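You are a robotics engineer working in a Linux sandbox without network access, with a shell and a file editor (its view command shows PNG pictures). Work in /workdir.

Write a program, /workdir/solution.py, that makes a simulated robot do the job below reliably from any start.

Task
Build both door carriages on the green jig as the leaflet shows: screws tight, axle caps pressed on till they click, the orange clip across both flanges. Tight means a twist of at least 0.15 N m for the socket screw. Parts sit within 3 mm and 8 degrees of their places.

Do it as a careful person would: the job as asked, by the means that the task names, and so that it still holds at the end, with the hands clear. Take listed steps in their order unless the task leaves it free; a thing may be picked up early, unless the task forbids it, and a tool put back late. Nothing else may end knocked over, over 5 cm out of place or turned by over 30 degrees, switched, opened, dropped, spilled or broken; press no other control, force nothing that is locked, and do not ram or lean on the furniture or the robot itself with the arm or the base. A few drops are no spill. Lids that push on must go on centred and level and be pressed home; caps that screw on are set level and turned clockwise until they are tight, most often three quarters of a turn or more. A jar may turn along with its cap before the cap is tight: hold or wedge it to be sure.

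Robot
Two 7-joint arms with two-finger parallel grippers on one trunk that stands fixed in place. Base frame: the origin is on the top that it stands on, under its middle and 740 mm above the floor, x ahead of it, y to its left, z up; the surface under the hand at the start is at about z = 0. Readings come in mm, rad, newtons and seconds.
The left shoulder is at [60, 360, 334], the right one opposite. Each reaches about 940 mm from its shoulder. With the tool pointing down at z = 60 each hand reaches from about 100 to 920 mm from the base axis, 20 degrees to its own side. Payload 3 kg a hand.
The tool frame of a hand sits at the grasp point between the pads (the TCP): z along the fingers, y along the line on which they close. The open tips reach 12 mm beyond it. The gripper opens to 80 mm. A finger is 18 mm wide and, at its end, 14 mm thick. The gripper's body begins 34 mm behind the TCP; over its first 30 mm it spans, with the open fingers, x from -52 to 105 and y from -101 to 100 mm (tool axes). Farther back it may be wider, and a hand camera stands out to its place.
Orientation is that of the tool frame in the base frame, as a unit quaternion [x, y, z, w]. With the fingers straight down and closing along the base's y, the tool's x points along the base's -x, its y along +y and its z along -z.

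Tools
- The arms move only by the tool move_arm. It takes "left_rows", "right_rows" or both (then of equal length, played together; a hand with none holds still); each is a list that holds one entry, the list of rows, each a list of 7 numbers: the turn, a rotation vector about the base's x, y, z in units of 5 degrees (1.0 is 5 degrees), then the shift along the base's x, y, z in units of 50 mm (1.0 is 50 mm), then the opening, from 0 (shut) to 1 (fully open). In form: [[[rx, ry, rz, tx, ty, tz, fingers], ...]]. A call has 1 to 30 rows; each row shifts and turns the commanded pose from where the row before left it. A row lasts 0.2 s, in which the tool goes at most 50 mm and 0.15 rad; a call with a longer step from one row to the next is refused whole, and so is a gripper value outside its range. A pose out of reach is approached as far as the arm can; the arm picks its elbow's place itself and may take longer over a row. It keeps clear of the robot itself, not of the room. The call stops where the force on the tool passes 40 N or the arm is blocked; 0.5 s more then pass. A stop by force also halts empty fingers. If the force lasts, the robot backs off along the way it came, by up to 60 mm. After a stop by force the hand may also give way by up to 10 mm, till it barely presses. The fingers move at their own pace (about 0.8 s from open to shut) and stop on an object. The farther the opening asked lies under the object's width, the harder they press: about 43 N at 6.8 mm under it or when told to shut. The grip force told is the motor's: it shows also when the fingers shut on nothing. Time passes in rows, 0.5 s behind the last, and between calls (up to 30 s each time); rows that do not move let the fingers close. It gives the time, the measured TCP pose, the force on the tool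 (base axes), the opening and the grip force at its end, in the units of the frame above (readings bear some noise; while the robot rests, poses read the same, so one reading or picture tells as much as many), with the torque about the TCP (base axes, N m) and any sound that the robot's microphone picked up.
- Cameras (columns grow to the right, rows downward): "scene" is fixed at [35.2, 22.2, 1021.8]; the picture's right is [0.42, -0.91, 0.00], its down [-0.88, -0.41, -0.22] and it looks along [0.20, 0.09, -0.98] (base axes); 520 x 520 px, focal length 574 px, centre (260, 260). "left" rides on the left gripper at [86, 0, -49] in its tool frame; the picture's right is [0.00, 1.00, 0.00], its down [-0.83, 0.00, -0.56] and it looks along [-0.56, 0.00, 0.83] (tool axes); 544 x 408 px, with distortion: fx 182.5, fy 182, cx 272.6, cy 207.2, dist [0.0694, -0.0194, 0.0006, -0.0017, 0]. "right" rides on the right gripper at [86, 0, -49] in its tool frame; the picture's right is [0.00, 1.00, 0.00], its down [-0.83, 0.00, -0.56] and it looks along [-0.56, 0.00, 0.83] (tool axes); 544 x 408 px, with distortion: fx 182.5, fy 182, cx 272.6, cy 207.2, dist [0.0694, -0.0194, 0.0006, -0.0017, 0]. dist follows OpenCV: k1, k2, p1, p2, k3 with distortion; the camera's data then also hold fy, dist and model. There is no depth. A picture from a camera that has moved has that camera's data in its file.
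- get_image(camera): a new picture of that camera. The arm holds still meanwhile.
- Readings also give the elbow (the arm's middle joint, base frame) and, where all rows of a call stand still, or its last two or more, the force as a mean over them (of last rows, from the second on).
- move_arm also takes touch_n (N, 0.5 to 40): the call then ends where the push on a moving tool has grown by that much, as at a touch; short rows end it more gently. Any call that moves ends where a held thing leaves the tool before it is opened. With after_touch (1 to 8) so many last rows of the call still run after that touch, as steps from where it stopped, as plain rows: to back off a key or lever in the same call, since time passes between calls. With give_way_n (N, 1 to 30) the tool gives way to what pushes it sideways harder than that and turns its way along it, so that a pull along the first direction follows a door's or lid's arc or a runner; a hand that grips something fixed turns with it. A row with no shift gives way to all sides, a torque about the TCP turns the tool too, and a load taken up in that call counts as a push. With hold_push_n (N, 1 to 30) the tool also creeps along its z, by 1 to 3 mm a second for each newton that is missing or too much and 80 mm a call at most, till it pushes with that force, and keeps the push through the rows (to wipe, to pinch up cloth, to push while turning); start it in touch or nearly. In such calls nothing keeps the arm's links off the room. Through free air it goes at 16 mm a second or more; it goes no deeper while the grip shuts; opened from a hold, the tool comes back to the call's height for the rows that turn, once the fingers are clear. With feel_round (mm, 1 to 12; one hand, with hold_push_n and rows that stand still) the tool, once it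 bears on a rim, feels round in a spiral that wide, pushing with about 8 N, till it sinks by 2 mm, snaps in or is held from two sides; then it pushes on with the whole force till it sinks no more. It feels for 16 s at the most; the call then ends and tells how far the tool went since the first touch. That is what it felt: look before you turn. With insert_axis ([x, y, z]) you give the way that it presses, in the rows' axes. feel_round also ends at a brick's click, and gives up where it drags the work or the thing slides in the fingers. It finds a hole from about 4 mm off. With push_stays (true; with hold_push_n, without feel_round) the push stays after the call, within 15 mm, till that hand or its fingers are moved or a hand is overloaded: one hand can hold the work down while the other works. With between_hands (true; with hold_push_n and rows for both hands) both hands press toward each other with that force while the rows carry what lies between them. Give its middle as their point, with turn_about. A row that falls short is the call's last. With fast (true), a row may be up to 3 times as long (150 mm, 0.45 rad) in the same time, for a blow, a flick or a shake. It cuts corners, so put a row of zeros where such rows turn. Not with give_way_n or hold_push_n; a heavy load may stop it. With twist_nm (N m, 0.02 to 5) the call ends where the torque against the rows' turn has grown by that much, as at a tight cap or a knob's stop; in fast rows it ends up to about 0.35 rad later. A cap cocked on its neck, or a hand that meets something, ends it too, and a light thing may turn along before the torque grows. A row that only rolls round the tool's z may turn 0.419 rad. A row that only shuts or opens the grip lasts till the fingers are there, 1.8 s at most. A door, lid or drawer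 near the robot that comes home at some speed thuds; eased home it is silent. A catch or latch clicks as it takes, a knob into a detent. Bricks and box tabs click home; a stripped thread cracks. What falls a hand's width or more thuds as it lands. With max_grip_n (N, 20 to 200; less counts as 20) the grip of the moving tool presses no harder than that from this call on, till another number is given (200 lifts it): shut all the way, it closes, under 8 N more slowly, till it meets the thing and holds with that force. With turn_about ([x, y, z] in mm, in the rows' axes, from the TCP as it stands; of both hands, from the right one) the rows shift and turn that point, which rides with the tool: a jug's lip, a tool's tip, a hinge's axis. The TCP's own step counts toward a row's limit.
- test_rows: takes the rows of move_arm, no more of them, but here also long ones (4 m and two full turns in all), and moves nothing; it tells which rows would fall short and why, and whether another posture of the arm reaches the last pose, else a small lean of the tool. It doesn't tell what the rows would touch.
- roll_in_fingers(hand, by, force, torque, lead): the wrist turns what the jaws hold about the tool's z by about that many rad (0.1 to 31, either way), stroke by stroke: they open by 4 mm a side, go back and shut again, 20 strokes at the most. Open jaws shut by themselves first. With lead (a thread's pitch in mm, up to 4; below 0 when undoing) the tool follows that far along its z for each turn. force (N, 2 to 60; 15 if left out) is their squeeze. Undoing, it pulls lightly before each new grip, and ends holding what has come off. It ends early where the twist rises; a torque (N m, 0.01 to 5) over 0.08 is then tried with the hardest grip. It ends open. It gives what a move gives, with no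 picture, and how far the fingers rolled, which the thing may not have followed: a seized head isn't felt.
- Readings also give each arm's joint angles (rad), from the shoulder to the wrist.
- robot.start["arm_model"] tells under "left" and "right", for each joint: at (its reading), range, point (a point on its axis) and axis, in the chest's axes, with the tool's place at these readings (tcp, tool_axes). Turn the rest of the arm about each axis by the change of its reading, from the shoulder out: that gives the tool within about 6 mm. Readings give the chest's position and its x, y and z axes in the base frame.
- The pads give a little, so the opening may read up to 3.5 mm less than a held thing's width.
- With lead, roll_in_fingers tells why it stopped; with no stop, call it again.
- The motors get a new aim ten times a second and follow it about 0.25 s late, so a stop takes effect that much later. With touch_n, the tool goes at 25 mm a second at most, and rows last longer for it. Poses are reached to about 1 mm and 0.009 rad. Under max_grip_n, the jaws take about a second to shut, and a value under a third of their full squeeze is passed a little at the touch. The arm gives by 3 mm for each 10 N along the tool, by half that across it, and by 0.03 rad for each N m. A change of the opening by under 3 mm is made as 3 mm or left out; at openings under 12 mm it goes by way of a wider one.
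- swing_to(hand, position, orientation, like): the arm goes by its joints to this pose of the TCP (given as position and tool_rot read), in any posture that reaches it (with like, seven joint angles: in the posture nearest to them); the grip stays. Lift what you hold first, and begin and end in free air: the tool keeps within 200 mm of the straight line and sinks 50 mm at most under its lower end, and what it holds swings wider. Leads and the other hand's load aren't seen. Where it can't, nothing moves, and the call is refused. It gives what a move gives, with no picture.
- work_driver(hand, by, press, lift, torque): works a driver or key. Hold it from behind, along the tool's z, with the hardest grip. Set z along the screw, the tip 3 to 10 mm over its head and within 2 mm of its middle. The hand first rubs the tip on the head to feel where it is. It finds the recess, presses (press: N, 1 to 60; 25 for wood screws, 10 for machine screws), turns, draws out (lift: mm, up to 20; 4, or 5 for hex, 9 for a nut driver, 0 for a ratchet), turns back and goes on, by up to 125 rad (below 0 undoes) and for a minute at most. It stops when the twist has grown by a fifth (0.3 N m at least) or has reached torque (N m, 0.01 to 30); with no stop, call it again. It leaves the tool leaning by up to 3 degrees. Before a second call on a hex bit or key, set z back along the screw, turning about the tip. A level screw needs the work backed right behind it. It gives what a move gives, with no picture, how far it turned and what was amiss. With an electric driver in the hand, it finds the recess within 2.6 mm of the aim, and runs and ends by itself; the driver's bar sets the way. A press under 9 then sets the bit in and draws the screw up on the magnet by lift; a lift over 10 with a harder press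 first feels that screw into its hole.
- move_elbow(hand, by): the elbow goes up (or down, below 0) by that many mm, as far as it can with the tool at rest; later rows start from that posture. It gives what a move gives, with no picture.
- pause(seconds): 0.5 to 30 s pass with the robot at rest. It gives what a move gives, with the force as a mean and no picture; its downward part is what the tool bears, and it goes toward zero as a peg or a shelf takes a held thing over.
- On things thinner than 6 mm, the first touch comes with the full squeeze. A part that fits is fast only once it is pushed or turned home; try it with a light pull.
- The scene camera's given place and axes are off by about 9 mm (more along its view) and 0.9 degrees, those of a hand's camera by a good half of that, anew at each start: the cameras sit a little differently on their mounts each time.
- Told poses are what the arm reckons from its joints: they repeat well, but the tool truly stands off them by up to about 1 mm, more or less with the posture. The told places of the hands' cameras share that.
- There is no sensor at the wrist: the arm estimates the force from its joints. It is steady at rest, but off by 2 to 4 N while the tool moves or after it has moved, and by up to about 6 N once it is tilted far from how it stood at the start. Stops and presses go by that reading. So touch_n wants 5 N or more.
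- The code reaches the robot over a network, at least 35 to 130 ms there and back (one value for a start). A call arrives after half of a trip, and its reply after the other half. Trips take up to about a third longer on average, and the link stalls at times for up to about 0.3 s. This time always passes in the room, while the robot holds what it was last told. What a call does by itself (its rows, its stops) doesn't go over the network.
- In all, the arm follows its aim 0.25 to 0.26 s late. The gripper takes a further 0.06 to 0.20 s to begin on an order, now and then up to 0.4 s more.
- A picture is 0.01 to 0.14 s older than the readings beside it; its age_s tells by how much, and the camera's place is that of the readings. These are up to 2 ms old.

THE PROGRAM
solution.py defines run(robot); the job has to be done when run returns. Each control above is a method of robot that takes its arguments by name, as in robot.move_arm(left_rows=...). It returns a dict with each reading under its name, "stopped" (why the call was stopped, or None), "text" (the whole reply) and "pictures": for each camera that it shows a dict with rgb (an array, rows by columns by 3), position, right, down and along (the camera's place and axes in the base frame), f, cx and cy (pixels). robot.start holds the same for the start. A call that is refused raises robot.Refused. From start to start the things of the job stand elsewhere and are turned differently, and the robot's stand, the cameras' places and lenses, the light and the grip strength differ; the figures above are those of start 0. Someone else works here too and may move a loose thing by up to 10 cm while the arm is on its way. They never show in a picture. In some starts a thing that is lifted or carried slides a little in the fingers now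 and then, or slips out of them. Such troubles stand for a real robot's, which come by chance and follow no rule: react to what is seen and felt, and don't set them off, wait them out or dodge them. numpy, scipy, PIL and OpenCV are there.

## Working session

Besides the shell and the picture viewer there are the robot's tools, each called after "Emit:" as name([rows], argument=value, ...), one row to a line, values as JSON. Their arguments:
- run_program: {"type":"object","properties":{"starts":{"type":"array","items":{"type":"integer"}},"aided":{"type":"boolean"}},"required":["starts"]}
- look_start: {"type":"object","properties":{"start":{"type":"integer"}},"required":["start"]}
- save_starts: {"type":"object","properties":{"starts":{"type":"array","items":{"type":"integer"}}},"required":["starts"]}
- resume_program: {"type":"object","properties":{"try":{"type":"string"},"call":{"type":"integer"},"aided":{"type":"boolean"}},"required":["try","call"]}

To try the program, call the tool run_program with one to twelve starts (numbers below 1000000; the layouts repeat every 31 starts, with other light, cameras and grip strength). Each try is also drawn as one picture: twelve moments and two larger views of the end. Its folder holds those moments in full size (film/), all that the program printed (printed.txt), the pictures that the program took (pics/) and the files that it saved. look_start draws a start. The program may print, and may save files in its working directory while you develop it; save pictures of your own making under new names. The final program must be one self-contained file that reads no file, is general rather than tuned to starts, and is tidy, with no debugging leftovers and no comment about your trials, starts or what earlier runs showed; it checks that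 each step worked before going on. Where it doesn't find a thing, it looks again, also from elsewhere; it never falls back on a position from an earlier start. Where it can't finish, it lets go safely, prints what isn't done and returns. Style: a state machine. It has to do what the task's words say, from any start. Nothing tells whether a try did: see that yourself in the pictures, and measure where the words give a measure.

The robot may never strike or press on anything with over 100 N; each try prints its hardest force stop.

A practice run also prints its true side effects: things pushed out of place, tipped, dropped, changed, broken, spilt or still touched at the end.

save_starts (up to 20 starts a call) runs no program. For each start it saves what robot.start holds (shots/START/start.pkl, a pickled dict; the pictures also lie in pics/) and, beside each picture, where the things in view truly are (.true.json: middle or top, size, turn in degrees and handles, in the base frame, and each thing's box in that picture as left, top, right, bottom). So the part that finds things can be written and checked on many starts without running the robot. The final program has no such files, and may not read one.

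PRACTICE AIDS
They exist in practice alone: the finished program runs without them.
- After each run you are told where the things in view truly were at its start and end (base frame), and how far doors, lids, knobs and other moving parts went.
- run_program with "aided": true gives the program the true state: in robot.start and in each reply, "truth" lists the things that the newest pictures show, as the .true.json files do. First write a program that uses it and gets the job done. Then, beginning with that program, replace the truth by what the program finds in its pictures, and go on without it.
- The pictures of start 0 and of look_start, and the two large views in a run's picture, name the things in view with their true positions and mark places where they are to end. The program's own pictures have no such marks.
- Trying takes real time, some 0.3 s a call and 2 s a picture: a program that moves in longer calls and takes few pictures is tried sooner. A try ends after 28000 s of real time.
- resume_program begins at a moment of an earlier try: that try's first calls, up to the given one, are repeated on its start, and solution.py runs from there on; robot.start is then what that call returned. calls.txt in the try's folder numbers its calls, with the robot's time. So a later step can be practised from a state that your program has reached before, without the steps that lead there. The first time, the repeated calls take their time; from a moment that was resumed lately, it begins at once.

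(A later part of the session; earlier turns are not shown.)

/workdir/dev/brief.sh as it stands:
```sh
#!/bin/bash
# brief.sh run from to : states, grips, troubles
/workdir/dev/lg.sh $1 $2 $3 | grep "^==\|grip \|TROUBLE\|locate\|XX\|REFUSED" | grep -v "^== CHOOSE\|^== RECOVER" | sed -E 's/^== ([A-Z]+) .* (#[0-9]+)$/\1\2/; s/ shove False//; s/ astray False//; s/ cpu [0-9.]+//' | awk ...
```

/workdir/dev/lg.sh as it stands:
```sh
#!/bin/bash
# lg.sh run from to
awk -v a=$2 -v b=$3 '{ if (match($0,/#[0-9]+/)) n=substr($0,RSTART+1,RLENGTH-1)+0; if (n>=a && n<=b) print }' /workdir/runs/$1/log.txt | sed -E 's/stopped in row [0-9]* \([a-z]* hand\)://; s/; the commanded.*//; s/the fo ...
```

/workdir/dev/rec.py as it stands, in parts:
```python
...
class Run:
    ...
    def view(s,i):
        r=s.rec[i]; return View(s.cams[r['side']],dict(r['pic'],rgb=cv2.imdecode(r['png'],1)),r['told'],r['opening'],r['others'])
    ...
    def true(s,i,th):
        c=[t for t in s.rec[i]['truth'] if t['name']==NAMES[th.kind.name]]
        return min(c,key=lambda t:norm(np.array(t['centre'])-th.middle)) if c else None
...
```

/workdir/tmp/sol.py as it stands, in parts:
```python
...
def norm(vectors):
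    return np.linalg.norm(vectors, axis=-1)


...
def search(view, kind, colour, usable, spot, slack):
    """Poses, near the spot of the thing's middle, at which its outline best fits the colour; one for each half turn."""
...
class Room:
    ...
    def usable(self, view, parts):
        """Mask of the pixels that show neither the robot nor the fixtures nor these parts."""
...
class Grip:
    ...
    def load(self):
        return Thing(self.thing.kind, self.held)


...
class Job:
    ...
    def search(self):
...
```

```bash
cd /workdir; cat src/70_plan.py | sed -n 140,470p
```

```text
        return backed_off(self.pose, self.manner.rise)

    @property
    def load(self):
        return Thing(self.thing.kind, self.held)


def cheapest(grips):
    return min(filter(None, grips), key=lambda grip: grip.cost, default=None)


def ways_to_hold(thing, manner):
    """For each grip in that manner the tool pose, the part's pose in it, its width, the room to add, and a cost."""
    kind, fitting = thing.kind, manner in (FITTING, FITTING_SCREW)
    flips, ideal = ((0,), 45) if manner is FITTING_SCREW else ((0, 180), 0)
    lifts = PLAIN.lifts if thing.pose[2, 3] > 8 else manner.lifts
    for site in SITES[kind]:
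        spot = thing.lie @ inverse(kind.rest) @ site.pose
        point, across = spot[:3, 3], spot[:3, 1]
        yaw, slope = np.degrees([np.arctan2(-across[0], across[1]), np.arcsin(across[2].clip(-1, 1))])
        if abs(slope) > 27 or fitting and not site.fits:
            continue
        turnable = kind.period or abs(thing.lie[2, 2]) < 0.8
        most = (19 if kind is SCREW and not site.fits else 90) if turnable else 1
        for skew in [skew for skew in manner.skews if abs(skew) < most]:
            turned = frame(*point, yaw + skew) @ inverse(frame(*point, yaw, roll=slope)) @ thing.lie
            for flip, tilt, lift, short in itertools.product(flips, manner.tilts, lifts, manner.shorts):
                if short > 3 and abs(tilt) > 25 and kind is not WHEEL:
                    continue
                back = PINCH[0] * np.sin(np.radians(tilt)) + np.copysign(short, tilt)
                height = max(point[2] + PINCH[1], lowest(tilt)) + lift
                local = frame(*point[:2], height, yaw + flip + skew) @ tool_frame(back, 0, 0, 0, tilt)
                cost = site.cost + abs(tilt - ideal) / 5 + (abs(skew) + abs(slope)) / 3 + 1.5 * (lift + short)
                yield local, inverse(local) @ turned, site.width, abs(skew) / 2, cost


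TILTS = np.array([tool_frame(0, 0, 0, 0, tilt) for tilt in range(-60, 57, 2)])


def landing(load):
    """How best to lay a stray part down: a cost, the turns still needed then, and its pose over the table."""
    poses = TILTS @ load.pose
    low = carry(poses, load.kind.skin)[..., 2].min(1)
    hand = np.minimum(carry(TILTS, FINGER)[..., 2].min(1), (carry(TILTS, PALM[:, :3])[..., 2] - PALM[:, 3] - 3).min(1))
    fall = np.maximum(low - hand + 0.7, 0)
    options = [(3 * TURN_COST + 20 * np.abs(TILTS[:, 2, 0]), 3)]
    for axis, angle, leeway, turns in LANDINGS[load.kind]:
        off = np.abs(np.degrees(np.arccos(poses[:, 2, axis].clip(-1, 1))) - angle) / leeway
        options.append((np.where(off < 1, turns * TURN_COST + 18 * off ** 2, np.inf), turns))
    costs, turns = min(((costs + fall + np.maximum(fall - 5, 0) ** 2, turns) for costs, turns in options),
                       key=lambda option: option[0].min())
    best = np.argmin(costs)
    return costs[best], turns, shifted(poses[best], (fall - low)[best] * UP)


class Planner:
    """Chooses grips, poses over the jig, free spots and viewpoints that the arms can reach without touching."""

    def __init__(self, room):
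        self.room = room
        self.spoilt = []                        # tool poses from which a try came to nothing

    @contextmanager
    def trying(self, pose):
        """If what is done from this tool pose ends in trouble, others are preferred from then on."""
        try:
            yield
        except Trouble as trouble:
            if not isinstance(trouble, Dropped):
                self.spoilt.append(pose)
            raise

    def effort(self, arm, postures, poses):
        """A cost for going to each posture: for the way, for a long reach, and for having failed there."""
        start = arm.joints if arm is self.room.working else arm.parking
        cost = 0.5 * norm((postures - start) * [1, 1, 1, 1, 1, 1, 0.5]) + 1.5 * (arm is not self.room.working)
        cost += np.maximum(norm((poses[:, :3, 3] - arm.chain.shoulder)[:, :2]) - 650, 0) / 60
        for pose in self.spoilt:
            cost += 12 * ((norm(poses[:, :3, 3] - pose[:3, 3]) < 25) & (norm(turn_between(poses, pose)) < 0.3))
        return cost

    def free(self, arm, poses, opening, load=None, skip=(), seeds=None, swivel=0.0, slack=0.0):
        """Postures for the tool poses, and the room around each; far below 0 where one is out of reach."""
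        postures, fine = arm.chain.solve(poses, seeds, swivel)
        room = np.full(len(poses), -FAR)
        if fine.any():
            room[fine] = self.room.clearance(arm, postures[fine], opening, load, skip, slack)
        return postures, room

    def neighbours(self, thing, within, skip=()):
        return [other for other in self.room.obstacles if other is not thing and other not in skip
                and other.distance(thing.skin).min() < within]

    def grips(self, thing, manner, skip=()):
        """The grips on a part that touch nothing else, the best first."""
        ways, found = list(ways_to_hold(thing, manner)), []
        for arm, spare, swivel in itertools.product(self.room.arms, manner.spares, manner.swivels):
            grips = [Grip(arm, thing, manner, local, held, width, max(width + spare + more, 13),
                          cost + 2.5 * (spare < 10) + 4 * abs(swivel)) for local, held, width, more, cost in ways]
            for size in {(grip.width, grip.opening) for grip in grips}:
                found += self.sift([grip for grip in grips if (grip.width, grip.opening) == size], skip, swivel)
        if thing.astray is not None:
            for grip in found:
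                grip.cost += landing(grip.load)[0]
        elif len(manner.skews) > 1:
            for other in self.neighbours(thing, 0.4 * thing.kind.radius, skip):
                least = min(other.distance(thing.skin).min(), 1) - 0.5
                found = [grip for grip in found if other.distance(carry(grip.pose, grip.load.skin)).min() > least]
        return sorted(found, key=lambda grip: grip.cost)

    def sift(self, grips, skip=(), swivel=0.0):
        """Those of some grips, all of one arm and one size, that have room."""
        arm, thing, opening, manner = grips[0].arm, grips[0].thing, grips[0].opening, grips[0].manner
        slack = manner.slack
        poses = thing.ground @ np.array([grip.local for grip in grips])
        low, room = self.free(arm, poses, opening, None, skip, None, swivel, slack)
        good = np.flatnonzero(room >= manner.least)
        if not len(good):
            return []
        hovers = backed_off(poses[good], manner.rise)
        high, above = self.free(arm, hovers, opening, None, skip, low[good], swivel, slack)
        on_the_way = self.room.clearance(arm, 0.7 * low[good] + 0.3 * high, opening, None, skip, slack)
        others = [self.room.clearance(arm, low[good], width, None, [thing, *skip], slack)
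                  for width in (grips[0].width, opening)]
        costs = self.effort(arm, high, hovers) + 0.6 * np.maximum(7 - np.min(others, 0), 0)
        for index, posture, cost in zip(good, high, costs):
            grips[index].posture, grips[index].cost = posture, grips[index].cost + cost
        return [grips[index] for index in good[np.min([above - 2, on_the_way, *others], 0) >= manner.least]]

    def ways_to_shove(self, thing):
        """For each shove that leaves a part more in the open the tool pose over the ground, a cost, and the shift."""
        others, ground, skin = self.neighbours(thing, 150), thing.ground, thing.skin
        faces = [heading(other.pose) + turn for other in self.neighbours(thing, 15) if other.kind.period
                 for turn in range(0, 360, 90)]
        fingers = np.vstack([FINGER, FINGER * [1, -1, 1]])
        for angle in [*range(0, 360, 15), *faces]:
            way = frame(yaw=angle)[:3, 0]
            rooms = [min((other.distance(skin + way * step).min() for other in others), default=FAR)
                     for step in np.linspace(0, SHOVE, 7)]
            if min(rooms) < min(rooms[0] - 1, 3) or rooms[-1] < min(rooms[0] + 8, FAR):
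                continue
            gain = min(rooms[-1], 50) / 4 - max(BACK - (thing.middle + SHOVE * way)[0], 0) / 5
            slants = [0] + [slant for face in faces if 2 < abs(slant := (face - angle + 180) % 360 - 180) < 25]
            for slant, yaw, tilt, lift in itertools.product(slants, range(0, 360, 90), CRAMPED.tilts, CRAMPED.lifts):
                pose = tool_frame(0, 0, ground[2, 3] + lowest(tilt) + lift, angle + slant + yaw, tilt)
                tips, front = carry(pose, fingers), frame(yaw=angle + slant)[:3, 0]
                tips, edge = (tips[tips[:, 2] < top] for top in (skin[:, 2].max() + 3, ground[2, 3] + lift + 5))
                start = (thing.middle - edge.mean(0)) * [1, 1, 0]
                start += ((skin @ front).min() - ((tips + start) @ front).max() - 3) * front
                wedging = max(pose[:3, 2] @ way, 0)             # tips that point ahead may ride up on the part
                cost = 22 + (abs(tilt) + abs(slant)) / 5 + 1.5 * lift + 30 * wedging - gain
                for aside in (0, 4, -4, 7.5, -7.5):
                    local = inverse(ground) @ shifted(pose, start + aside * np.cross(UP, front))
                    yield local, cost + abs(aside), (SHOVE + 3) * way

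    def shoves(self, thing):
        """The ways to push a part into the open with the shut fingers that touch nothing else."""
        ways, found = list(self.ways_to_shove(thing)), []
        for arm in self.room.arms if ways else []:
            grips = [Grip(arm, thing, CRAMPED, local, LEVEL, 0, 0, cost, shove) for local, cost, shove in ways]
            for grip in sorted(self.sift(grips), key=lambda grip: grip.cost)[:150]:
                poses = np.array([shifted(grip.pose, grip.shove * share) for share in (0.25, 0.5, 0.75, 1)])
                poses = np.array([*poses, backed_off(poses[-1], 20)])
                room = self.free(arm, poses, 0, None, [thing], [grip.posture] * len(poses), slack=CRAMPED.slack)[1]
                if room.min() >= CRAMPED.least:
                    found.append(grip)
        return found

    def last_resort(self, thing):
        """The best cramped grip or shove that the robot can reach, or None."""
        grips = sorted(self.grips(thing, CRAMPED) + self.shoves(thing), key=lambda grip: grip.cost)
        fallback = None
        for grip in grips[:150]:
            reach = grip.arm.reach(grip.hover, grip.pose)
            if reach == 2 or fallback and grip.cost > fallback.cost + 4:
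                return grip if reach == 2 else fallback
            fallback = fallback or (grip if reach else None)
        return fallback

    def seating(self, arm, load, width, place, least=0.0):
        """The best pose for the tool with the part on its seat: cost, turn of the part, and posture above it."""
        turns = np.arange(0, 360, load.kind.period or 15)
        if not load.kind.period:
            turns = turns - heading(inverse(load.pose) @ frame(yaw=90)) + 90
        poses = np.array([place.seat @ frame(yaw=turn) @ inverse(load.pose) for turn in turns])
        low, room = self.free(arm, shifted(poses, (place.drop + 3.5 * (load.kind is SCREW)) * UP), loosened(width))
        hovers = shifted(poses, place.hover * UP)
        high, above = self.free(arm, hovers, width, load, seeds=low)
        across = np.abs(poses[:, :3, 1] @ place.seat[:3, 1])
        askew = {WHEEL: 1 - across, CAP: 1 - across, SCREW: across}.get(load.kind, 0)
        costs = 0.4 * self.effort(arm, high, hovers) + 3 * askew
        costs += 0.2 * np.maximum(10 - above, 0) - 3 * np.minimum(room, 0)
        costs[np.minimum(room, above) < least] = np.inf
        best = np.argmin(costs)
        return costs[best], turns[best], high[best]

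    def direct(self, thing, place):
        """The best grip in which the part can go straight to its place, or None."""
        if thing.astray is not None:
            return None
        best, seatings = None, {}
        for grip in self.grips(thing, FITTING_SCREW if thing.kind is SCREW else FITTING):
            if best and grip.cost > best.cost:
                break
            load = grip.load
            key = grip.arm, np.round(load.pose[:3, 0 if load.kind.period else 2:], 1).tobytes()
            if key not in seatings:
                seatings[key] = self.seating(grip.arm, load, grip.width, place)[0]
            grip.cost += seatings[key]
            if grip.cost < (best.cost if best else np.inf):
                best = grip
        return best

    def fetch(self, parts, place):
        """The best grip on one of the parts, and whether that part can go straight to the place in it."""
        best = cheapest(self.direct(part, place) for part in parts)
        if best and best.cost < STAGE_COST:
            return best, True
        plain = cheapest(grip for part in parts for grip in self.grips(part, PLAIN))
        if best and (not plain or best.cost < plain.cost + STAGE_COST):
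            return best, True
        for way_out in self.clear_way, self.last_resort, self.thin_out:
            plain = plain or cheapest(map(way_out, parts))
        return plain, False

    def will_be_stranded(self, thing, places):
        """Whether the parts that go on before it would leave no room to take this one."""
        room, now = self.room, (self.room.fitted, self.room.loose)
        before = places[:max(k for k, place in enumerate(places) if place.kind is thing.kind)]
        room.fitted = [Thing(place.kind, place.pose) for place in before]
        used = {place.kind for place in before}
        room.loose = [other for other in room.loose if other is thing or other.kind not in used]
        stranded = not self.grips(thing, FITTING) and not self.grips(thing, PLAIN)
        room.fitted, room.loose = now
        return stranded

    def wrench(self, screw):
        """Arm, tool pose and posture above it, for turning the screw with the finger tips."""
        options = []
        for arm, flip in itertools.product(self.room.arms, (90, -90)):
            pose = tool_frame(*screw[:2, 3], screw[2, 3] + 30.5, heading(screw) + flip)
            poses = np.array([pose @ frame(z=-up, yaw=turn) for up in (35, 0) for turn in (0, -STROKE / 2, STROKE / 2)])
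            postures, fine = arm.chain.solve(poses)
            postures, fine = arm.chain.solve(poses, postures[[0] * len(poses)])
            if fine.all():
                tight = np.maximum(6 - self.room.clearance(arm, postures[:3], 19), 0).max()
                options.append((self.effort(arm, postures[:1], poses[:1])[0] + tight, arm, pose, postures[0]))
        if not options:
            raise Trouble('the screw is out of reach')
        return min(options, key=lambda option: option[0])[1:]

    def thumb(self, top):
        """Arm, tool pose and posture above it, for pressing on a level top with the tips of the shut fingers."""
        poses = np.array([tool_frame(*top[:2, 3], top[2, 3] + TIP, heading(top) + yaw) for yaw in range(0, 360, 45)])
        options = []
        for arm in self.room.arms:
            postures, room = self.free(arm, shifted(poses, 35 * UP), 13)
            room = np.minimum(room, self.free(arm, shifted(poses, 2 * UP), 0, seeds=postures)[1])
            costs = self.effort(arm, postures, poses)
            options += [(costs[index], arm, poses[index], postures[index]) for index in np.flatnonzero(room >= 0)]
        if not options:
            raise Trouble('the cap is out of reach')
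        return min(options, key=lambda option: option[0])[1:]

    def clear_way(self, thing):
        """A grip on a loose part without which the fingers could get at the thing, or None."""
        return next((grip for other in self.neighbours(thing, 45) if other in self.room.loose
                     and self.grips(thing, PLAIN, [other]) for grip in self.grips(other, PLAIN)), None)

    def thin_out(self, thing):
        """A grip on the nearest of the loose parts around the thing that can be taken, or None."""
        others = sorted(self.neighbours(thing, 55), key=lambda other: other.distance(thing.skin).min())
        return next((grip for other in others if other in self.room.loose for grip in self.grips(other, PLAIN)), None)

    def open_spots(self, arm, kind):
        """Some spots of bare table, the handiest first."""
        here, jig = arm.pose[:3, 3], self.room.jig.middle
        spots = np.array([(x, y, 6) for x in range(130, 540, 20) for y in jig[1] + np.arange(-340, 341, 20)])
        spots = spots[np.abs(spots[:, 1]) < 430]
        room = np.min([thing.distance(spots) for thing in self.room.obstacles], 0) - kind.radius
        costs = norm(spots - here) / 200 + norm(spots - jig) / 150 + np.maximum(55 - room, 0) / 10
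        costs[room < 12] = np.inf
        while np.isfinite(costs.min()):
            spot = spots[np.argmin(costs)]
            costs[norm(spots - spot) < 50] = np.inf
            yield spot

    def lay_down(self, grip, place):
        """Tool pose, posture above it, and the part as it will lie, for laying it where it is well taken again."""
        arm, kind, load, fallback = grip.arm, grip.thing.kind, grip.arm.load, None
        _, turns, lie = (0, 0, kind.rest) if grip.thing.astray is None else landing(load)
        lie = shifted(lie, -carry(lie, kind.middle) * [1, 1, 0])
        lie = shifted(lie, max(0.5 - carry(lie @ inverse(load.pose), FINGER)[:, 2].min(), 0) * UP)
        for spot in itertools.islice(self.open_spots(arm, kind), 14):
            poses = np.array([frame(*spot[:2], 0, yaw) @ lie @ inverse(load.pose) for yaw in range(0, 360, 30)])
            low, below = self.free(arm, shifted(poses, 3 * UP), loosened(grip.width) + 6, load)
            high, above = self.free(arm, backed_off(poses, 25), grip.width, load, seeds=low)
            efforts = self.effort(arm, high, poses) + 0.4 * np.maximum(8 - below, 0)
            for index in [index for index in np.argsort(efforts) if min(below[index], above[index]) >= 0.5][:4]:
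                lying = settled(Thing(kind, poses[index] @ load.pose), right=not turns)
                fallback = fallback or (poses[index], high[index], lying)
                again = self.grips(lying, PLAIN)[:1] if turns else filter(None, [self.direct(lying, place)])
                if any(grip.cost < max(9, turns * TURN_COST) for grip in again):
                    return poses[index], high[index], lying
        if fallback is None:
            raise Trouble(f'no free spot for the {kind.name}')
        return fallback

    def vantage(self, point, distance, unlike):
        """Arm, tool pose and posture for a clear look at a point, from other sides than the views unlike; or None."""
        turns = np.array([tool_frame(0, 0, 0, yaw, tilt) for yaw in range(0, 360, 30) for tilt in (15, 0, 32, -15)])
        sights = turns[:, :3, :3] @ unit(np.array([-0.45, 0, 0.89]))
        solid = self.room.fixtures + self.room.body + [arm.foot for arm in self.room.arms]
        best = np.inf, None
        for farther, arm in itertools.product((0, 50, 110), self.room.arms):
            if best[0] < farther / 8:
                break
            eyes = point - (distance + farther) * sights
            poses = shifted(turns, eyes - turns[:, :3, :3] @ EYE)
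            postures, room = self.free(arm, poses, arm.opening, arm.load)
            costs = self.effort(arm, postures, poses) + 0.3 * np.maximum(15 - room, 0) + 4 * sights[:, 2] + 4
            for index in np.flatnonzero(room > 3):
                hidden = any(thing.hides(point[None] + 5 * UP, eyes[index])[0] for thing in solid)
                alike = sum(max(0.7 - norm(unit(view.eye - point) + sights[index]), 0) for view in unlike)
                cost = costs[index] + farther / 8 + 12 * hidden + 30 * alike
                if cost < best[0]:
                    best = cost, (arm, poses[index], postures[index])
        return best[1]
```

```bash
cd /workdir; grep "  loose" runs/049_start106/log.txt | cut -c1-900; dev/brief.sh 049_start106 0 140 | cut -c1-210 | head -40; dev/brief.sh 049_start106 690 705 | cut -c1-210 | head -12
```

```text
  loose [('cap', [133.4, -436.6, 5.1], 2.3), ('cap', [344.2, -432.4, 5.1], 1.7), ('cap', [308.5, -489.7, 5.1], 1.9), ('screw', [226.3, -293.8, 5.4], 2.1), ('block', [452.9, -267.5, 11.0], 1.6), ('block', [445.1, -173.9, 11.0], 1.2), ('cap', [399.2, -66.0, 5.1], 0.9), ('clip', [200.3, -120.6, 8.8], 1.3), ('screw', [194.9, -250.2, 5.4], 2.2), ('bracket', [459.0, 8.3, 13.0], 2.2), ('bracket', [156.0, 93.2, 13.0], 1.9), ('wheel', [334.1, 308.2, 5.8], 1.7), ('wheel', [240.9, 352.2, 5.8], 1.9), ('wheel', [322.4, 374.6, 5.8], 1.6), ('wheel', [189.4, 278.1, 5.8], 2.4), ('wheel', [426.5, -39.1, 5.8], 10.8)] missing {}
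SURVEY#0 
 grip cap [133.4,-436.6,5.1] right direct=False yaw -45 tilt 56 at [4.1,-4.1,23.4] w 16 op 24.0 cost 31.0
APPROACH#51 PICK#58 
 !! TROUBLE the part left the fingers
SEARCH#67 INSPECT#69 
 grip screw [224.4,-294.7,5.4] left direct=False yaw -109 tilt -20 at [20.5,-0.8,16.2] w 13 op 39.0 cost 25.6
APPROACH#72 PICK#78 STAGE#83 
 grip cap [129.8,-437.1,5.1] right direct=False yaw -45 tilt 56 shove [41,41,0] at [-13.6,-27.1,18.9] w 0 op 0 cost 40.2
SHOVE#92 INSPECT#101 
 grip cap [162.2,-404.7,5.2] right direct=False yaw -30 tilt 56 at [2.9,-1.7,19] w 16 op 24.0 cost 17.7
APPROACH#102 
 !! TROUBLE the cap is not where it was
INSPECT#107 
 grip bracket [156,93.2,13] right direct=True yaw -12 tilt -0 at [0,-31.5,20.5] w 4 op 19.0 cost 1.6
APPROACH#107 PICK#113 CARRY#120 FIT#123 CHECK#128 
 grip bracket [459,8.3,13] right direct=True yaw -164 tilt 11 at [-0.8,-31.5,20.5] w 4 op 19.0 cost 2.9
APPROACH#129 
 !! TROUBLE the bracket is not where it was
INSPECT#135 
FIT#694 CHECK#702 
 !! TROUBLE no way to take a cap
INSPECT#703 
 !! TROUBLE no way to take a cap
INSPECT#703 
 !! TROUBLE no way to take a cap
INSPECT#703 
 !! TROUBLE no way to take a cap
INSPECT#703 
 !! TROUBLE no way to take a cap
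INSPECT#703 
 !! TROUBLE no way to take a cap
```

```bash
cd /workdir; dev/lg.sh 049_start106 51 108 | cut -c1-190; dev/lg.sh 049_start106 702 705 | head -20; sed -n 181,201p src/90_job.py
```

```text
 #51 test every row is in reach
 grip cap [133.4,-436.6,5.1] right direct=False yaw -45 tilt 56 shove False astray False at [4.1,-4.1,23.4] w 16 op 24.0 cost 31.0 cpu 3.8
== APPROACH left bracket #51
 #52 96.5 l n=21  at [324.2,609.5,265.6] F[0.6,-0.1,0.4] op 80.1  
 #53 98.5 swing l n=0  at [299.5,626.6,267.1] F[1.5,-0.1,-0.4] op 80.1  
 #54 99.7 l n=3  at [245.9,654.4,270] F[1.3,0.2,0.3] op 80.1  
 #55 test every row is in reach
 #56 102.4 r n=10  at [149.2,-451.5,54.8] F[0.4,-1.9,-0.1] op 23.7  
 #57 test every row is in reach
 #58 look r [20]
 refit cap ['ON_TOP'] moved [0,0,0] turn [0,0,0] sup 0.82 out 0.89 fill 1.00 -> [133.7,-436.6,5.1] 0.0 TRUE d=[0.3,0.6,0.9] yaw=-58.0 tilt=0
== PICK left bracket #58
 #59 103.8 r n=2  at [146.2,-447.6,44.3] F[-0.1,-1.5,0.1] op 23.7  
 #60 104.8 r n=2  at [145.6,-448.4,44.9] F[0.9,-0.3,-0.1] op 23.7  
 #61 105.8 r n=2  at [145.6,-448.5,44.9] F[0.5,-0.5,-0.8] op 23.7  
 #62 107.8 r n=7 {'touch_n': 9} at [138.4,-439.6,23.4] F[-0.2,-2.4,0.5] op 23.7  
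 #63 108.8 r n=1  at [138.3,-439.8,24.3] F[-1.1,-1.3,5] op 13.0  
 #64 look r [21]
 refit cap ['GRIPPED'] moved [-0.3,0,0] turn [0,0,0] sup 0.62 out 0.61 fill 0.79 -> [133.7,-436.3,5.1] 0.0 TRUE d=[0.3,0.3,0.9] yaw=-59.0 tilt=4
 #65 109.8 r n=3  at [138.8,-438.6,26] F[0.2,-1.1,1.1] op 0.0  [' the force on the tool passed its limit at 40 N (the readings are from after the stop)
 !! TROUBLE the part left the fingers
== RECOVER left bracket #65
 #66 110.8 r n=1  at [138.9,-438.6,25.9] F[0.2,-1.2,-0.2] op 20.0  
 #67 112.3 r n=5  at [155,-455.4,70] F[-0.4,-2.4,-1.1] op 20.0  
== CHOOSE left bracket #67
== SEARCH left bracket #67
 #68 115.0 r n=6  at [203.1,-475.7,201.6] F[-0.2,-1.4,-0.7] op 80.1  
 #69 look r [22]
== CHOOSE left bracket #69
== INSPECT left bracket #69
== CHOOSE left bracket #69
 #70 test left hand would fall short: row 1,2 (row 1: joint 4 at its end (1 is at the shoulder); short by 827.0 mm and 2.478 rad; another posture of the arm reaches the last pose)
 #71 test left hand would fall short: row 1,2 (row 1: joint 4 at its end (1 is at the shoulder); short by 825.0 mm and 2.478 rad; another posture of the arm reaches the last pose)
 #72 test right hand would fall short: row 1,2 (row 1: the arm would meet the robot's body; short by 180.0 mm and 1.71 rad; no clear posture reaches the last pose from here; it does with the
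 grip screw [224.4,-294.7,5.4] left direct=False yaw -109 tilt -20 shove False astray False at [20.5,-0.8,16.2] w 13 op 39.0 cost 25.6 cpu 5.3
== APPROACH left bracket #72
 #73 123.0 r n=7  at [245.3,-654.3,269.9] F[-0.4,1.9,1.2] op 80.1  
 #74 test left hand would fall short: row 1,2 (row 1: joint 4 at its end (1 is at the shoulder); short by 827.0 mm and 2.478 rad; another posture of the arm reaches the last pose)
 #75 130.2 l n=28  at [468.6,-7,261.8] F[0.8,0.6,-0.8] op 38.7  
 #76 134.5 l n=15  at [219.4,-294.6,51.1] F[1,-1.6,0.2] op 38.7  
 #77 test every row is in reach
 #78 look l [23]
 refit screw ['ON_TOP'] moved [0,0,0] turn [0,0,0] sup 0.66 out 0.69 fill 0.95 -> [225,-293.6,5.4] -144.9 TRUE d=[0,-0.4,0.6] yaw=34.0 tilt=79
== PICK left bracket #78
 #79 135.9 l n=2  at [220.4,-294,40.2] F[0.5,-1.5,0] op 38.7  
 #80 137.9 l n=7 {'touch_n': 9} at [218.4,-298,16] F[1.9,-0.1,-0.2] op 38.7  
 #81 139.1 l n=1  at [218.4,-298,15.9] F[1.8,0.1,-0.2] op 13.5  
 #82 look l [24]
 refit screw ['GRIPPED'] moved [0.1,-0.3,0] turn [0,0,0] sup 0.23 out 0.39 fill 0.77 -> [220.5,-290.5,5.4] -108.9 TRUE d=[4.5,-2.5,0.6] yaw=51.0 tilt=79
 #83 140.4 l n=3  at [219.9,-294.3,37.5] F[0.9,0,-0.8] op 13.5  
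== STAGE left bracket #83
 #84 look l [25]
 refit screw ['STEADY'] moved [0,0,0] turn [0,0,0] sup 0.24 out 0.35 fill 0.62 -> [221.9,-286.5,26.9] -109.2 TRUE d=[4.1,-2.5,0.1] yaw=51.0 tilt=79
 refit screw ['SLID'] moved [0,0,-2] turn [0,0,0] sup 0.14 out 0.31 fill 0.52 -> [221.9,-286.5,24.8] -109.2 TRUE d=[4.1,-2.5,2.2] yaw=51.0 tilt=79
 #85 145.9 l n=20  at [387.5,18.2,152.8] F[1.2,-0.8,-0.2] op 13.5  
 #86 148.4 swing l n=0  at [391.9,37.7,152.2] F[1.3,-0.1,-1.2] op 13.5  
 #87 151.6 l n=13  at [449.5,117,41] F[1.6,0.8,-0.7] op 13.5  
 #88 152.4 l n=1  at [447.5,114.8,27.1] F[0.7,-1.4,-0.3] op 13.5  
 #89 154.2 l n=6 {'touch_n': 6} at [446.9,112.9,16.1] F[0.9,-1.2,-1.8] op 13.5  
 #90 155.2 l n=1  at [446.9,112.9,16.1] F[1,-1.2,-1.6] op 25.5  
 #91 156.6 l n=4  at [450.2,119,55.3] F[1,-0.2,0.2] op 25.5  
== CHOOSE left bracket #91
 #92 test every row is in reach
 grip cap [129.8,-437.1,5.1] right direct=False yaw -45 tilt 56 shove [41,41,0] astray False at [-13.6,-27.1,18.9] w 0 op 0 cost 40.2 cpu 6.1
== SHOVE left bracket #92
 #93 169.2 l n=29  at [246.5,653.9,270.7] F[1.7,0.2,0] op 25.5  
 #94 170.8 swing l n=0  at [245.9,654.6,270.1] F[1.2,-0.4,0.2] op 25.5  
 #95 test every row is in reach
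 #96 173.4 r n=10  at [128.5,-474.9,49.8] F[-0.4,-2,1.2] op 0.0  
 #97 test every row is in reach
 #98 175.9 r n=9 {'touch_n': 9} at [115.6,-462.9,19.5] F[0.6,-2.1,1.1] op 0.0  
 #99 180.3 r n=15 {'touch_n': 9} at [156.7,-423,19.3] F[0.6,-2.4,-0.3] op 0.0  
 #100 181.1 r n=1  at [154.4,-424.6,19.5] F[0.9,-1.2,0.9] op 0.0  
 #101 182.5 r n=4  at [167.4,-438.6,54.3] F[1.1,-2.1,-1] op 0.0  
== CHOOSE left bracket #101
== INSPECT left bracket #101
== CHOOSE left bracket #101
 #102 test every row is in reach
 grip cap [162.2,-404.7,5.2] right direct=False yaw -30 tilt 56 shove False astray False at [2.9,-1.7,19] w 16 op 24.0 cost 17.7 cpu 3.9
== APPROACH left bracket #102
 #103 test every row is in reach
 #104 188.0 r n=4  at [179.3,-413.6,50.5] F[-0.8,-4,0.8] op 23.9  
 #105 test every row is in reach
 #106 look r [26]
 refit cap ['ON_TOP'] moved [0.9,-0.6,0] turn [0,0,0] sup 0.06 out 07 fill 0.15 -> [163.1,-405.3,5.2] 0 TRUE d=[-13.1,-0.7,0.8] yaw=-47.0 tilt=0
 !! TROUBLE the cap is not where it was
== RECOVER left bracket #106
 #107 190.0 r n=5  at [199.6,-424.9,94.1] F[0.4,-1.5,-0.9] op 23.9  
== CHOOSE left bracket #107
== INSPECT left bracket #107
== CHOOSE left bracket #107
 grip bracket [156,93.2,13] right direct=True yaw -12 tilt -0 shove False astray False at [0,-31.5,20.5] w 4 op 19.0 cost 1.6 cpu 4.1
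== APPROACH left bracket #107
 #108 test right hand would fall short: row 1,2 (row 1: the arm would meet the robot's body; short by 405.0 mm and 0.75 rad; another posture of the arm reaches the last pose)
 #702 988.5 r n=5  at [331.6,-63.3,91.6] F[-0.3,0.6,0.7] op 22.6  
== CHECK cap on the left axle of the right bracket #702
 #703 look r [114]
 refit cap ['SETTLED'] moved [-0.7,-1,0] turn [0,0,0] sup 0.74 out 0.87 fill 1.00 -> [331.2,-58.6,42.1] -90.4 TRUE d=[0.8,-0.4,0.9] yaw=119.0 tilt=0
== CHOOSE cap on the left axle of the right bracket #703
 !! TROUBLE no way to take a cap
== RECOVER cap on the right axle of the right bracket #703
== CHOOSE cap on the right axle of the right bracket #703
== INSPECT cap on the right axle of the right bracket #703
== CHOOSE cap on the right axle of the right bracket #703
 !! TROUBLE no way to take a cap
== RECOVER cap on the right axle of the right bracket #703
== CHOOSE cap on the right axle of the right bracket #703
== INSPECT cap on the right axle of the right bracket #703
== CHOOSE cap on the right axle of the right bracket #703
 !! TROUBLE no way to take a cap
== RECOVER cap on the right axle of the right bracket #703
== CHOOSE cap on the right axle of the right bracket #703
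== INSPECT cap on the right axle of the right bracket #703
== CHOOSE cap on the right axle of the right bracket #703
    def inspect(self):
        room, views = self.room, []
        clue = next(thing for thing in room.loose if not thing.checked)
        while len(views) < 3 and (view := self.look_at(clue.middle, 130 + 0.6 * clue.kind.radius, views)):
            views.append(view)
        room.loose.remove(clue)
        part = self.identify(clue, views)
        for place in self.places:
            seat = Thing(place.kind, place.seat)
            if place.kind is clue.kind is self.place.kind and not place.part and norm(clue.middle - seat.middle) < 30:
                sightings = [found for view in views if (found := self.seated(seat, view))]
                if len(sightings) > 1 or part and is_near(part, seat):
                    self.place = place
                    return State.PRESS if self.unclicked else self.accept(sightings[0] if sightings else part)
        if part:
            room.loose.append(part)
        else:
            room.mirages.append(clue)
            room.traces.append(clue.middle * [1, 1, 0])
        return State.CHOOSE
```

```bash
cd /workdir; cat > tmp/t1.py <<'E'
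import sys; sys.path.insert(0,'/workdir/dev')
from rec import *
R=Run('049_start106'); ims=[]
for i in (20,22,26):
    room,arms=R.room(i); v=R.view(i); us=room.usable(v,[])
    im=v.rgb.copy(); im[us==0]=(im[us==0]*0.6).astype(np.uint8); ims.append(im)
cv2.imwrite('tmp/a.png',np.hstack(ims)[:,:,::-1])
E
python tmp/t1.py; dev/brief.sh 044_start44 0 130 | cut -c1-170 | head -12; cat src/50_chain.py | sed -n 1,110p; cat > tmp/t2.py <<'E'
import json,glob,numpy as np,sys
sys.path.insert(0,'/workdir/dev')
for s in range(21):
    f=glob.glob(f'/workdir/shots/{s}/pics/*.true.json'); seen={}
    for p in f:
        d=json.load(open(p)); d=d if isinstance(d,list) else d.get('things',d)
        for t in d:
            c=t.get('centre') or t.get('middle')
            if c is None: continue
            r=min(np.hypot(c[0]-60,c[1]-y) for y in (360,-360))
            if r<200: seen[(t['name'].split()[-1],round(c[0]),round(c[1]))]=round(r)
    print(s,seen)
E
python tmp/t2.py
```

```text
SURVEY#0 
 grip cap [134.2,-435.8,5.1] right direct=False yaw -45 tilt 56 at [4.1,-4.1,23.4] w 16 op 24.0 cost 31.0
APPROACH#51 
 !! TROUBLE the cap is not where it was
INSPECT#59 
 locate cap [67.3,-481.9,5.7] tilt 1 out 0.89 sup 0.91 shown 1.00 TRUE d=[-0.3,-0.1,0.3] yaw=-56.0 tilt=0
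 grip screw [226,-294.1,5.4] left direct=False yaw -109 tilt -20 at [20.5,-0.8,16.2] w 13 op 39.0 cost 25.5
APPROACH#71 PICK#77 STAGE#83 
 grip cap [67.3,-481.9,5.1] right direct=False yaw -55 tilt 53 at [2.3,2.3,16] w 16 op 24.0 cost 18.6
APPROACH#94 
 grip cap [67.5,-481.9,5.1] right direct=False yaw -44 tilt 53 at [2.3,-2.3,16] w 16 op 24.0 cost 16.9
APPROACH#100 PICK#104 STAGE#111 

# ------------------------------------------------------------------------------------------ kinematics

def ball_row(start, end, radius, count):
    return [(*point, radius) for point in np.linspace(start, end, count)]


def finger_points():
    """Outline of the finger on the +y side, for a shut gripper."""
    points = [(x, y, TIP) for x in np.linspace(-9, 9, 4) for y in np.linspace(0, 14.5, 4)]
    for z, inner, outer in ((8, 0, 15.5), (3, 0, 16.5), (-3, 0, 18), (-10, 5, 21), (-18, 10, 25), (-27, 10, 26)):
        middle = (inner + outer) / 2
        points += [(x, y, z) for x in (-9, 9) for y in (inner, middle, outer)] + [(0, outer, z)]
    return np.array(points, float)


TIP = 12.7                      # how far the finger tips reach beyond the TCP
FINGER = finger_points()
PALM = np.array(                # gripper body, camera and wrist flange as balls in the tool frame
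    [ball for x in (-15, 15) for z in (-51, -78, -105) for ball in ball_row((x, -85, z), (x, 85, z), 17, 8)]
    + ball_row((-36, -25, -56), (-36, 25, -56), 17, 3) + ball_row((-36, -25, -85), (-36, 25, -85), 17, 3)
    + ball_row((90, -8, -48), (90, 8, -48), 17, 2) + ball_row((72, 0, -70), (42, 0, -98), 14, 3)
    + ball_row((45, -45, -135), (45, 45, -135), 30, 3) + ball_row((0, 0, -140), (0, 0, -240), 50, 4))


class Chain:
    """Kinematics of one arm; all methods work on stacks of postures."""

    def __init__(self, model, chest, sign):
        self.sign = sign
        self.rest = np.array(model['at'])
        self.low, self.high = np.array(model['range']).T
        self.points = np.array(model['point']) + chest
        self.axes = unit(np.array(model['axis']))
        self.cross = np.cross(np.eye(3)[None], self.axes[:, None])
        self.tool = rigid(np.array(model['tcp']) + chest,
                          Rotation.from_matrix(np.array(model['tool_axes']).T).as_matrix())
        self.shoulder = self.points[0]

    def forward(self, joints):
        """Tool poses, and a point and the direction of each joint's axis."""
        angles = (joints - self.rest)[:, :, None, None]
        turns = np.eye(3) + np.sin(angles) * self.cross + (1 - np.cos(angles)) * (self.cross @ self.cross)
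        pose = np.tile(np.eye(4), (len(joints), 1, 1))
        rotation, shift = pose[:, :3, :3], pose[:, :3, 3]
        points, axes = np.empty((2, len(joints), 7, 3))
        for k in range(7):
            points[:, k] = rotation @ self.points[k] + shift
            axes[:, k] = rotation @ self.axes[k]
            rotation[:] = rotation @ turns[:, k]
            shift[:] = points[:, k] - rotation @ self.points[k]
        return pose @ self.tool, points, axes

    def step_toward(self, joints, goals, damping):
        """Least joint motion toward the goals, the projector onto the arm's free motion, and the error left."""
        pose, points, axes = self.forward(joints)
        error = np.hstack([(goals[:, :3, 3] - pose[:, :3, 3]) / 1000, turn_between(pose, goals)])
        columns = np.concatenate([np.cross(axes, pose[:, None, :3, 3] - points) / 1000, axes], axis=2)
        jacobian = columns.transpose(0, 2, 1)
        pseudo = columns @ np.linalg.inv(jacobian @ columns + damping * np.eye(6))
        return (pseudo @ error[..., None])[..., 0], np.eye(7) - pseudo @ jacobian, error

    def guess(self, goals):
        """A posture with the elbow up that is near the one for each goal."""
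        wrist = goals[:, :3, 3] - 207 * goals[:, :3, 2] - self.shoulder
        azimuth = np.arctan2(wrist[:, 1], wrist[:, 0])
        yaw = np.arctan2(-goals[:, 0, 1], goals[:, 1, 1])
        reach = np.clip((norm(wrist[:, :2]) - 300) / 500, 0, 1)
        middle = (self.low[6] + self.high[6]) / 2
        roll = (self.sign * (azimuth - yaw) - middle + np.pi) % (2 * np.pi) - np.pi + middle
        zero = np.zeros(len(goals))
        return np.stack([self.sign * azimuth, reach - 0.1, zero, 2.9 - 1.7 * reach, zero, 0.3 + 0.7 * reach, roll], 1)

    def solve(self, goals, seeds=None, swivel=0.0):
        """Postures with the elbow up that reach the goals, and whether they do so inside the joints' ranges."""
        joints = self.guess(goals) if seeds is None else np.array(seeds, float)
        spare = np.array([0.1, 0.1, 0.1, 0.03, 0.15, 0.12, 0.15])
        for round_ in range(14):
            step, free, error = self.step_toward(joints, goals, 1e-3 if round_ < 6 else 1e-5)
            if round_ < 10:
                step -= np.clip(free[:, :, 2] * (joints[:, 2] - swivel)[:, None] / (free[:, 2, 2:3] + 0.05), -0.3, 0.3)
            step /= np.maximum(1, np.abs(step).max(1) / 0.6)[:, None]
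            joints = np.clip(joints + step, self.low - 0.4, self.high + [0.4, 0.4, 0.4, 0.1, 0.4, 0.4, 0.4])
        inside = ((joints > self.low + spare) & (joints < self.high - spare)).all(1)
        return joints, inside & (norm(error[:, :3]) < 5e-4) & (norm(error[:, 3:]) < 5e-3)

    def track(self, joints, poses):
        """The postures that the robot takes when it follows the poses from the given posture."""
        joints, postures = joints[None], []
        for pose in poses:
            for share in (0.5, 1.0, 1.0):
                joints = joints + share * self.step_toward(joints, pose[None], 1e-6)[0]
            postures.append(joints[0])
        return np.array(postures)

    def limbs(self, joints):
        """Tool poses, and balls (x, y, z, radius) that cover shoulder, upper arm, forearm and wrist."""
        pose, points, axes = self.forward(joints)
        shoulder, upper, elbow, wrist = points[:, 0], points[:, 2], points[:, 3], points[:, 4]
        along, side = self.sign * axes[:, 4], self.sign * axes[:, 5]
        rows = ((shoulder - 62 * axes[:, 1], shoulder + 62 * axes[:, 1], 62, 3),
                (shoulder, upper, 60, 6),
                (elbow - 58 * axes[:, 3], elbow + 58 * axes[:, 3], 58, 3),
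                (wrist - 384 * along, wrist - 220 * along, 58, 4),
                (wrist - 190 * along + 50 * side, wrist - 50 * along + 90 * side, 42, 4),
                (wrist, wrist + 80 * side, 52, 3))
        balls = [np.c_[start + (end - start) * s, np.full(len(joints), radius)]
                 for start, end, radius, count in rows for s in np.linspace(0, 1, count)]
        return pose, np.stack(balls, 1)

0 {('wheel', 185, 267): 156, ('cap', 18, -170): 195}
1 {('cap', 221, -289): 176}
2 {}
3 {('cap', 174, -451): 146}
4 {('wheel', 143, 260): 130, ('screw', 211, -270): 176}
5 {('bracket', 241, 344): 182, ('cap', 123, -228): 146, ('screw', 238, -301): 188, ('cap', 185, -375): 126}
6 {('screw', 200, -265): 169}
7 {('wheel', 224, 250): 197}
8 {('bracket', 216, 293): 170}
9 {('bracket', 174, 196): 200}
10 {('bracket', 245, 306): 193, ('block', 195, -225): 191}
11 {('wheel', 196, 418): 148, ('cap', 119, -261): 115, ('cap', 255, -317): 200}
12 {}
13 {}
14 {}
15 {}
16 {}
17 {}
18 {}
19 {}
20 {}
```

View /workdir/tmp/a.png

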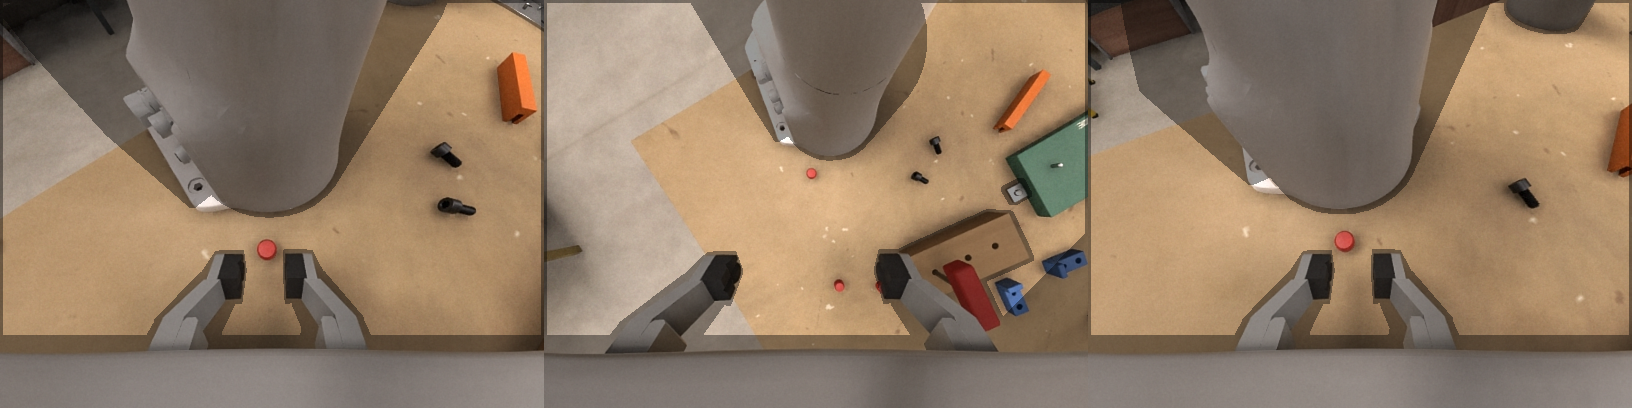

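```bash
cd /workdir; cat > tmp/t2.py <<'E'
import pickle,glob,numpy as np,re
done={}
for p in sorted(glob.glob('/workdir/runs/04[3-9]_start*/rec.pkl')):
    s=int(re.search(r'start(\d+)',p).group(1))%31
    if s in done: continue
    rec=pickle.load(open(p,'rb'))['rec']; seen=[]
    if rec[0]['state']!='SURVEY': continue
    for r in rec:
        if r['state']!='SURVEY': break
        for t in r['truth']:
            c=np.array(t['centre']); d=min(np.hypot(c[0]-60,c[1]-y) for y in (360,-360))
            if d<190 and not any(np.linalg.norm(c[:2]-o[1])<5 for o in seen): seen.append((t['name'].split()[-1],c[:2],round(d)))
    done[s]=seen
for s in sorted(done): print(s,[(a,int(b[0]),int(b[1]),c) for a,b,c in done[s]])
E
python tmp/t2.py
```

```text
0 [('wheel', 171, 408, 121), ('wheel', 185, 267, 156)]
1 [('cap', 221, -289, 176)]
2 [('cap', 183, -275, 150)]
3 [('cap', 174, -451, 146)]
4 [('wheel', 143, 260, 130), ('screw', 211, -270, 176)]
5 [('bracket', 241, 344, 182), ('cap', 123, -228, 146), ('screw', 238, -301, 188), ('cap', 185, -375, 126)]
6 [('screw', 200, -265, 169)]
7 [('cap', 214, -272, 177)]
8 [('bracket', 216, 293, 170)]
9 []
10 []
11 [('cap', 119, -261, 115), ('wheel', 196, 418, 148)]
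12 [('bracket', 78, 181, 180), ('block', 139, -512, 171), ('cap', 189, -434, 149), ('cap', 245, -327, 188)]
13 [('wheel', 190, 277, 154), ('wheel', 242, 351, 182), ('screw', 194, -250, 173), ('cap', 134, -436, 106), ('screw', 225, -294, 178)]
14 [('wheel', 119, 255, 120), ('screw', 223, -297, 175), ('cap', 150, -271, 127)]
15 [('cap', 218, -274, 180), ('cap', 102, -507, 153), ('cap', 198, -369, 138)]
16 [('block', 155, -470, 145), ('screw', 209, -252, 184)]
17 []
18 [('block', 220, -324, 164), ('block', 129, -474, 133), ('wheel', 201, 344, 142), ('cap', 214, -454, 180)]
19 [('screw', 176, -250, 160)]
20 [('screw', 73, -208, 153)]
```

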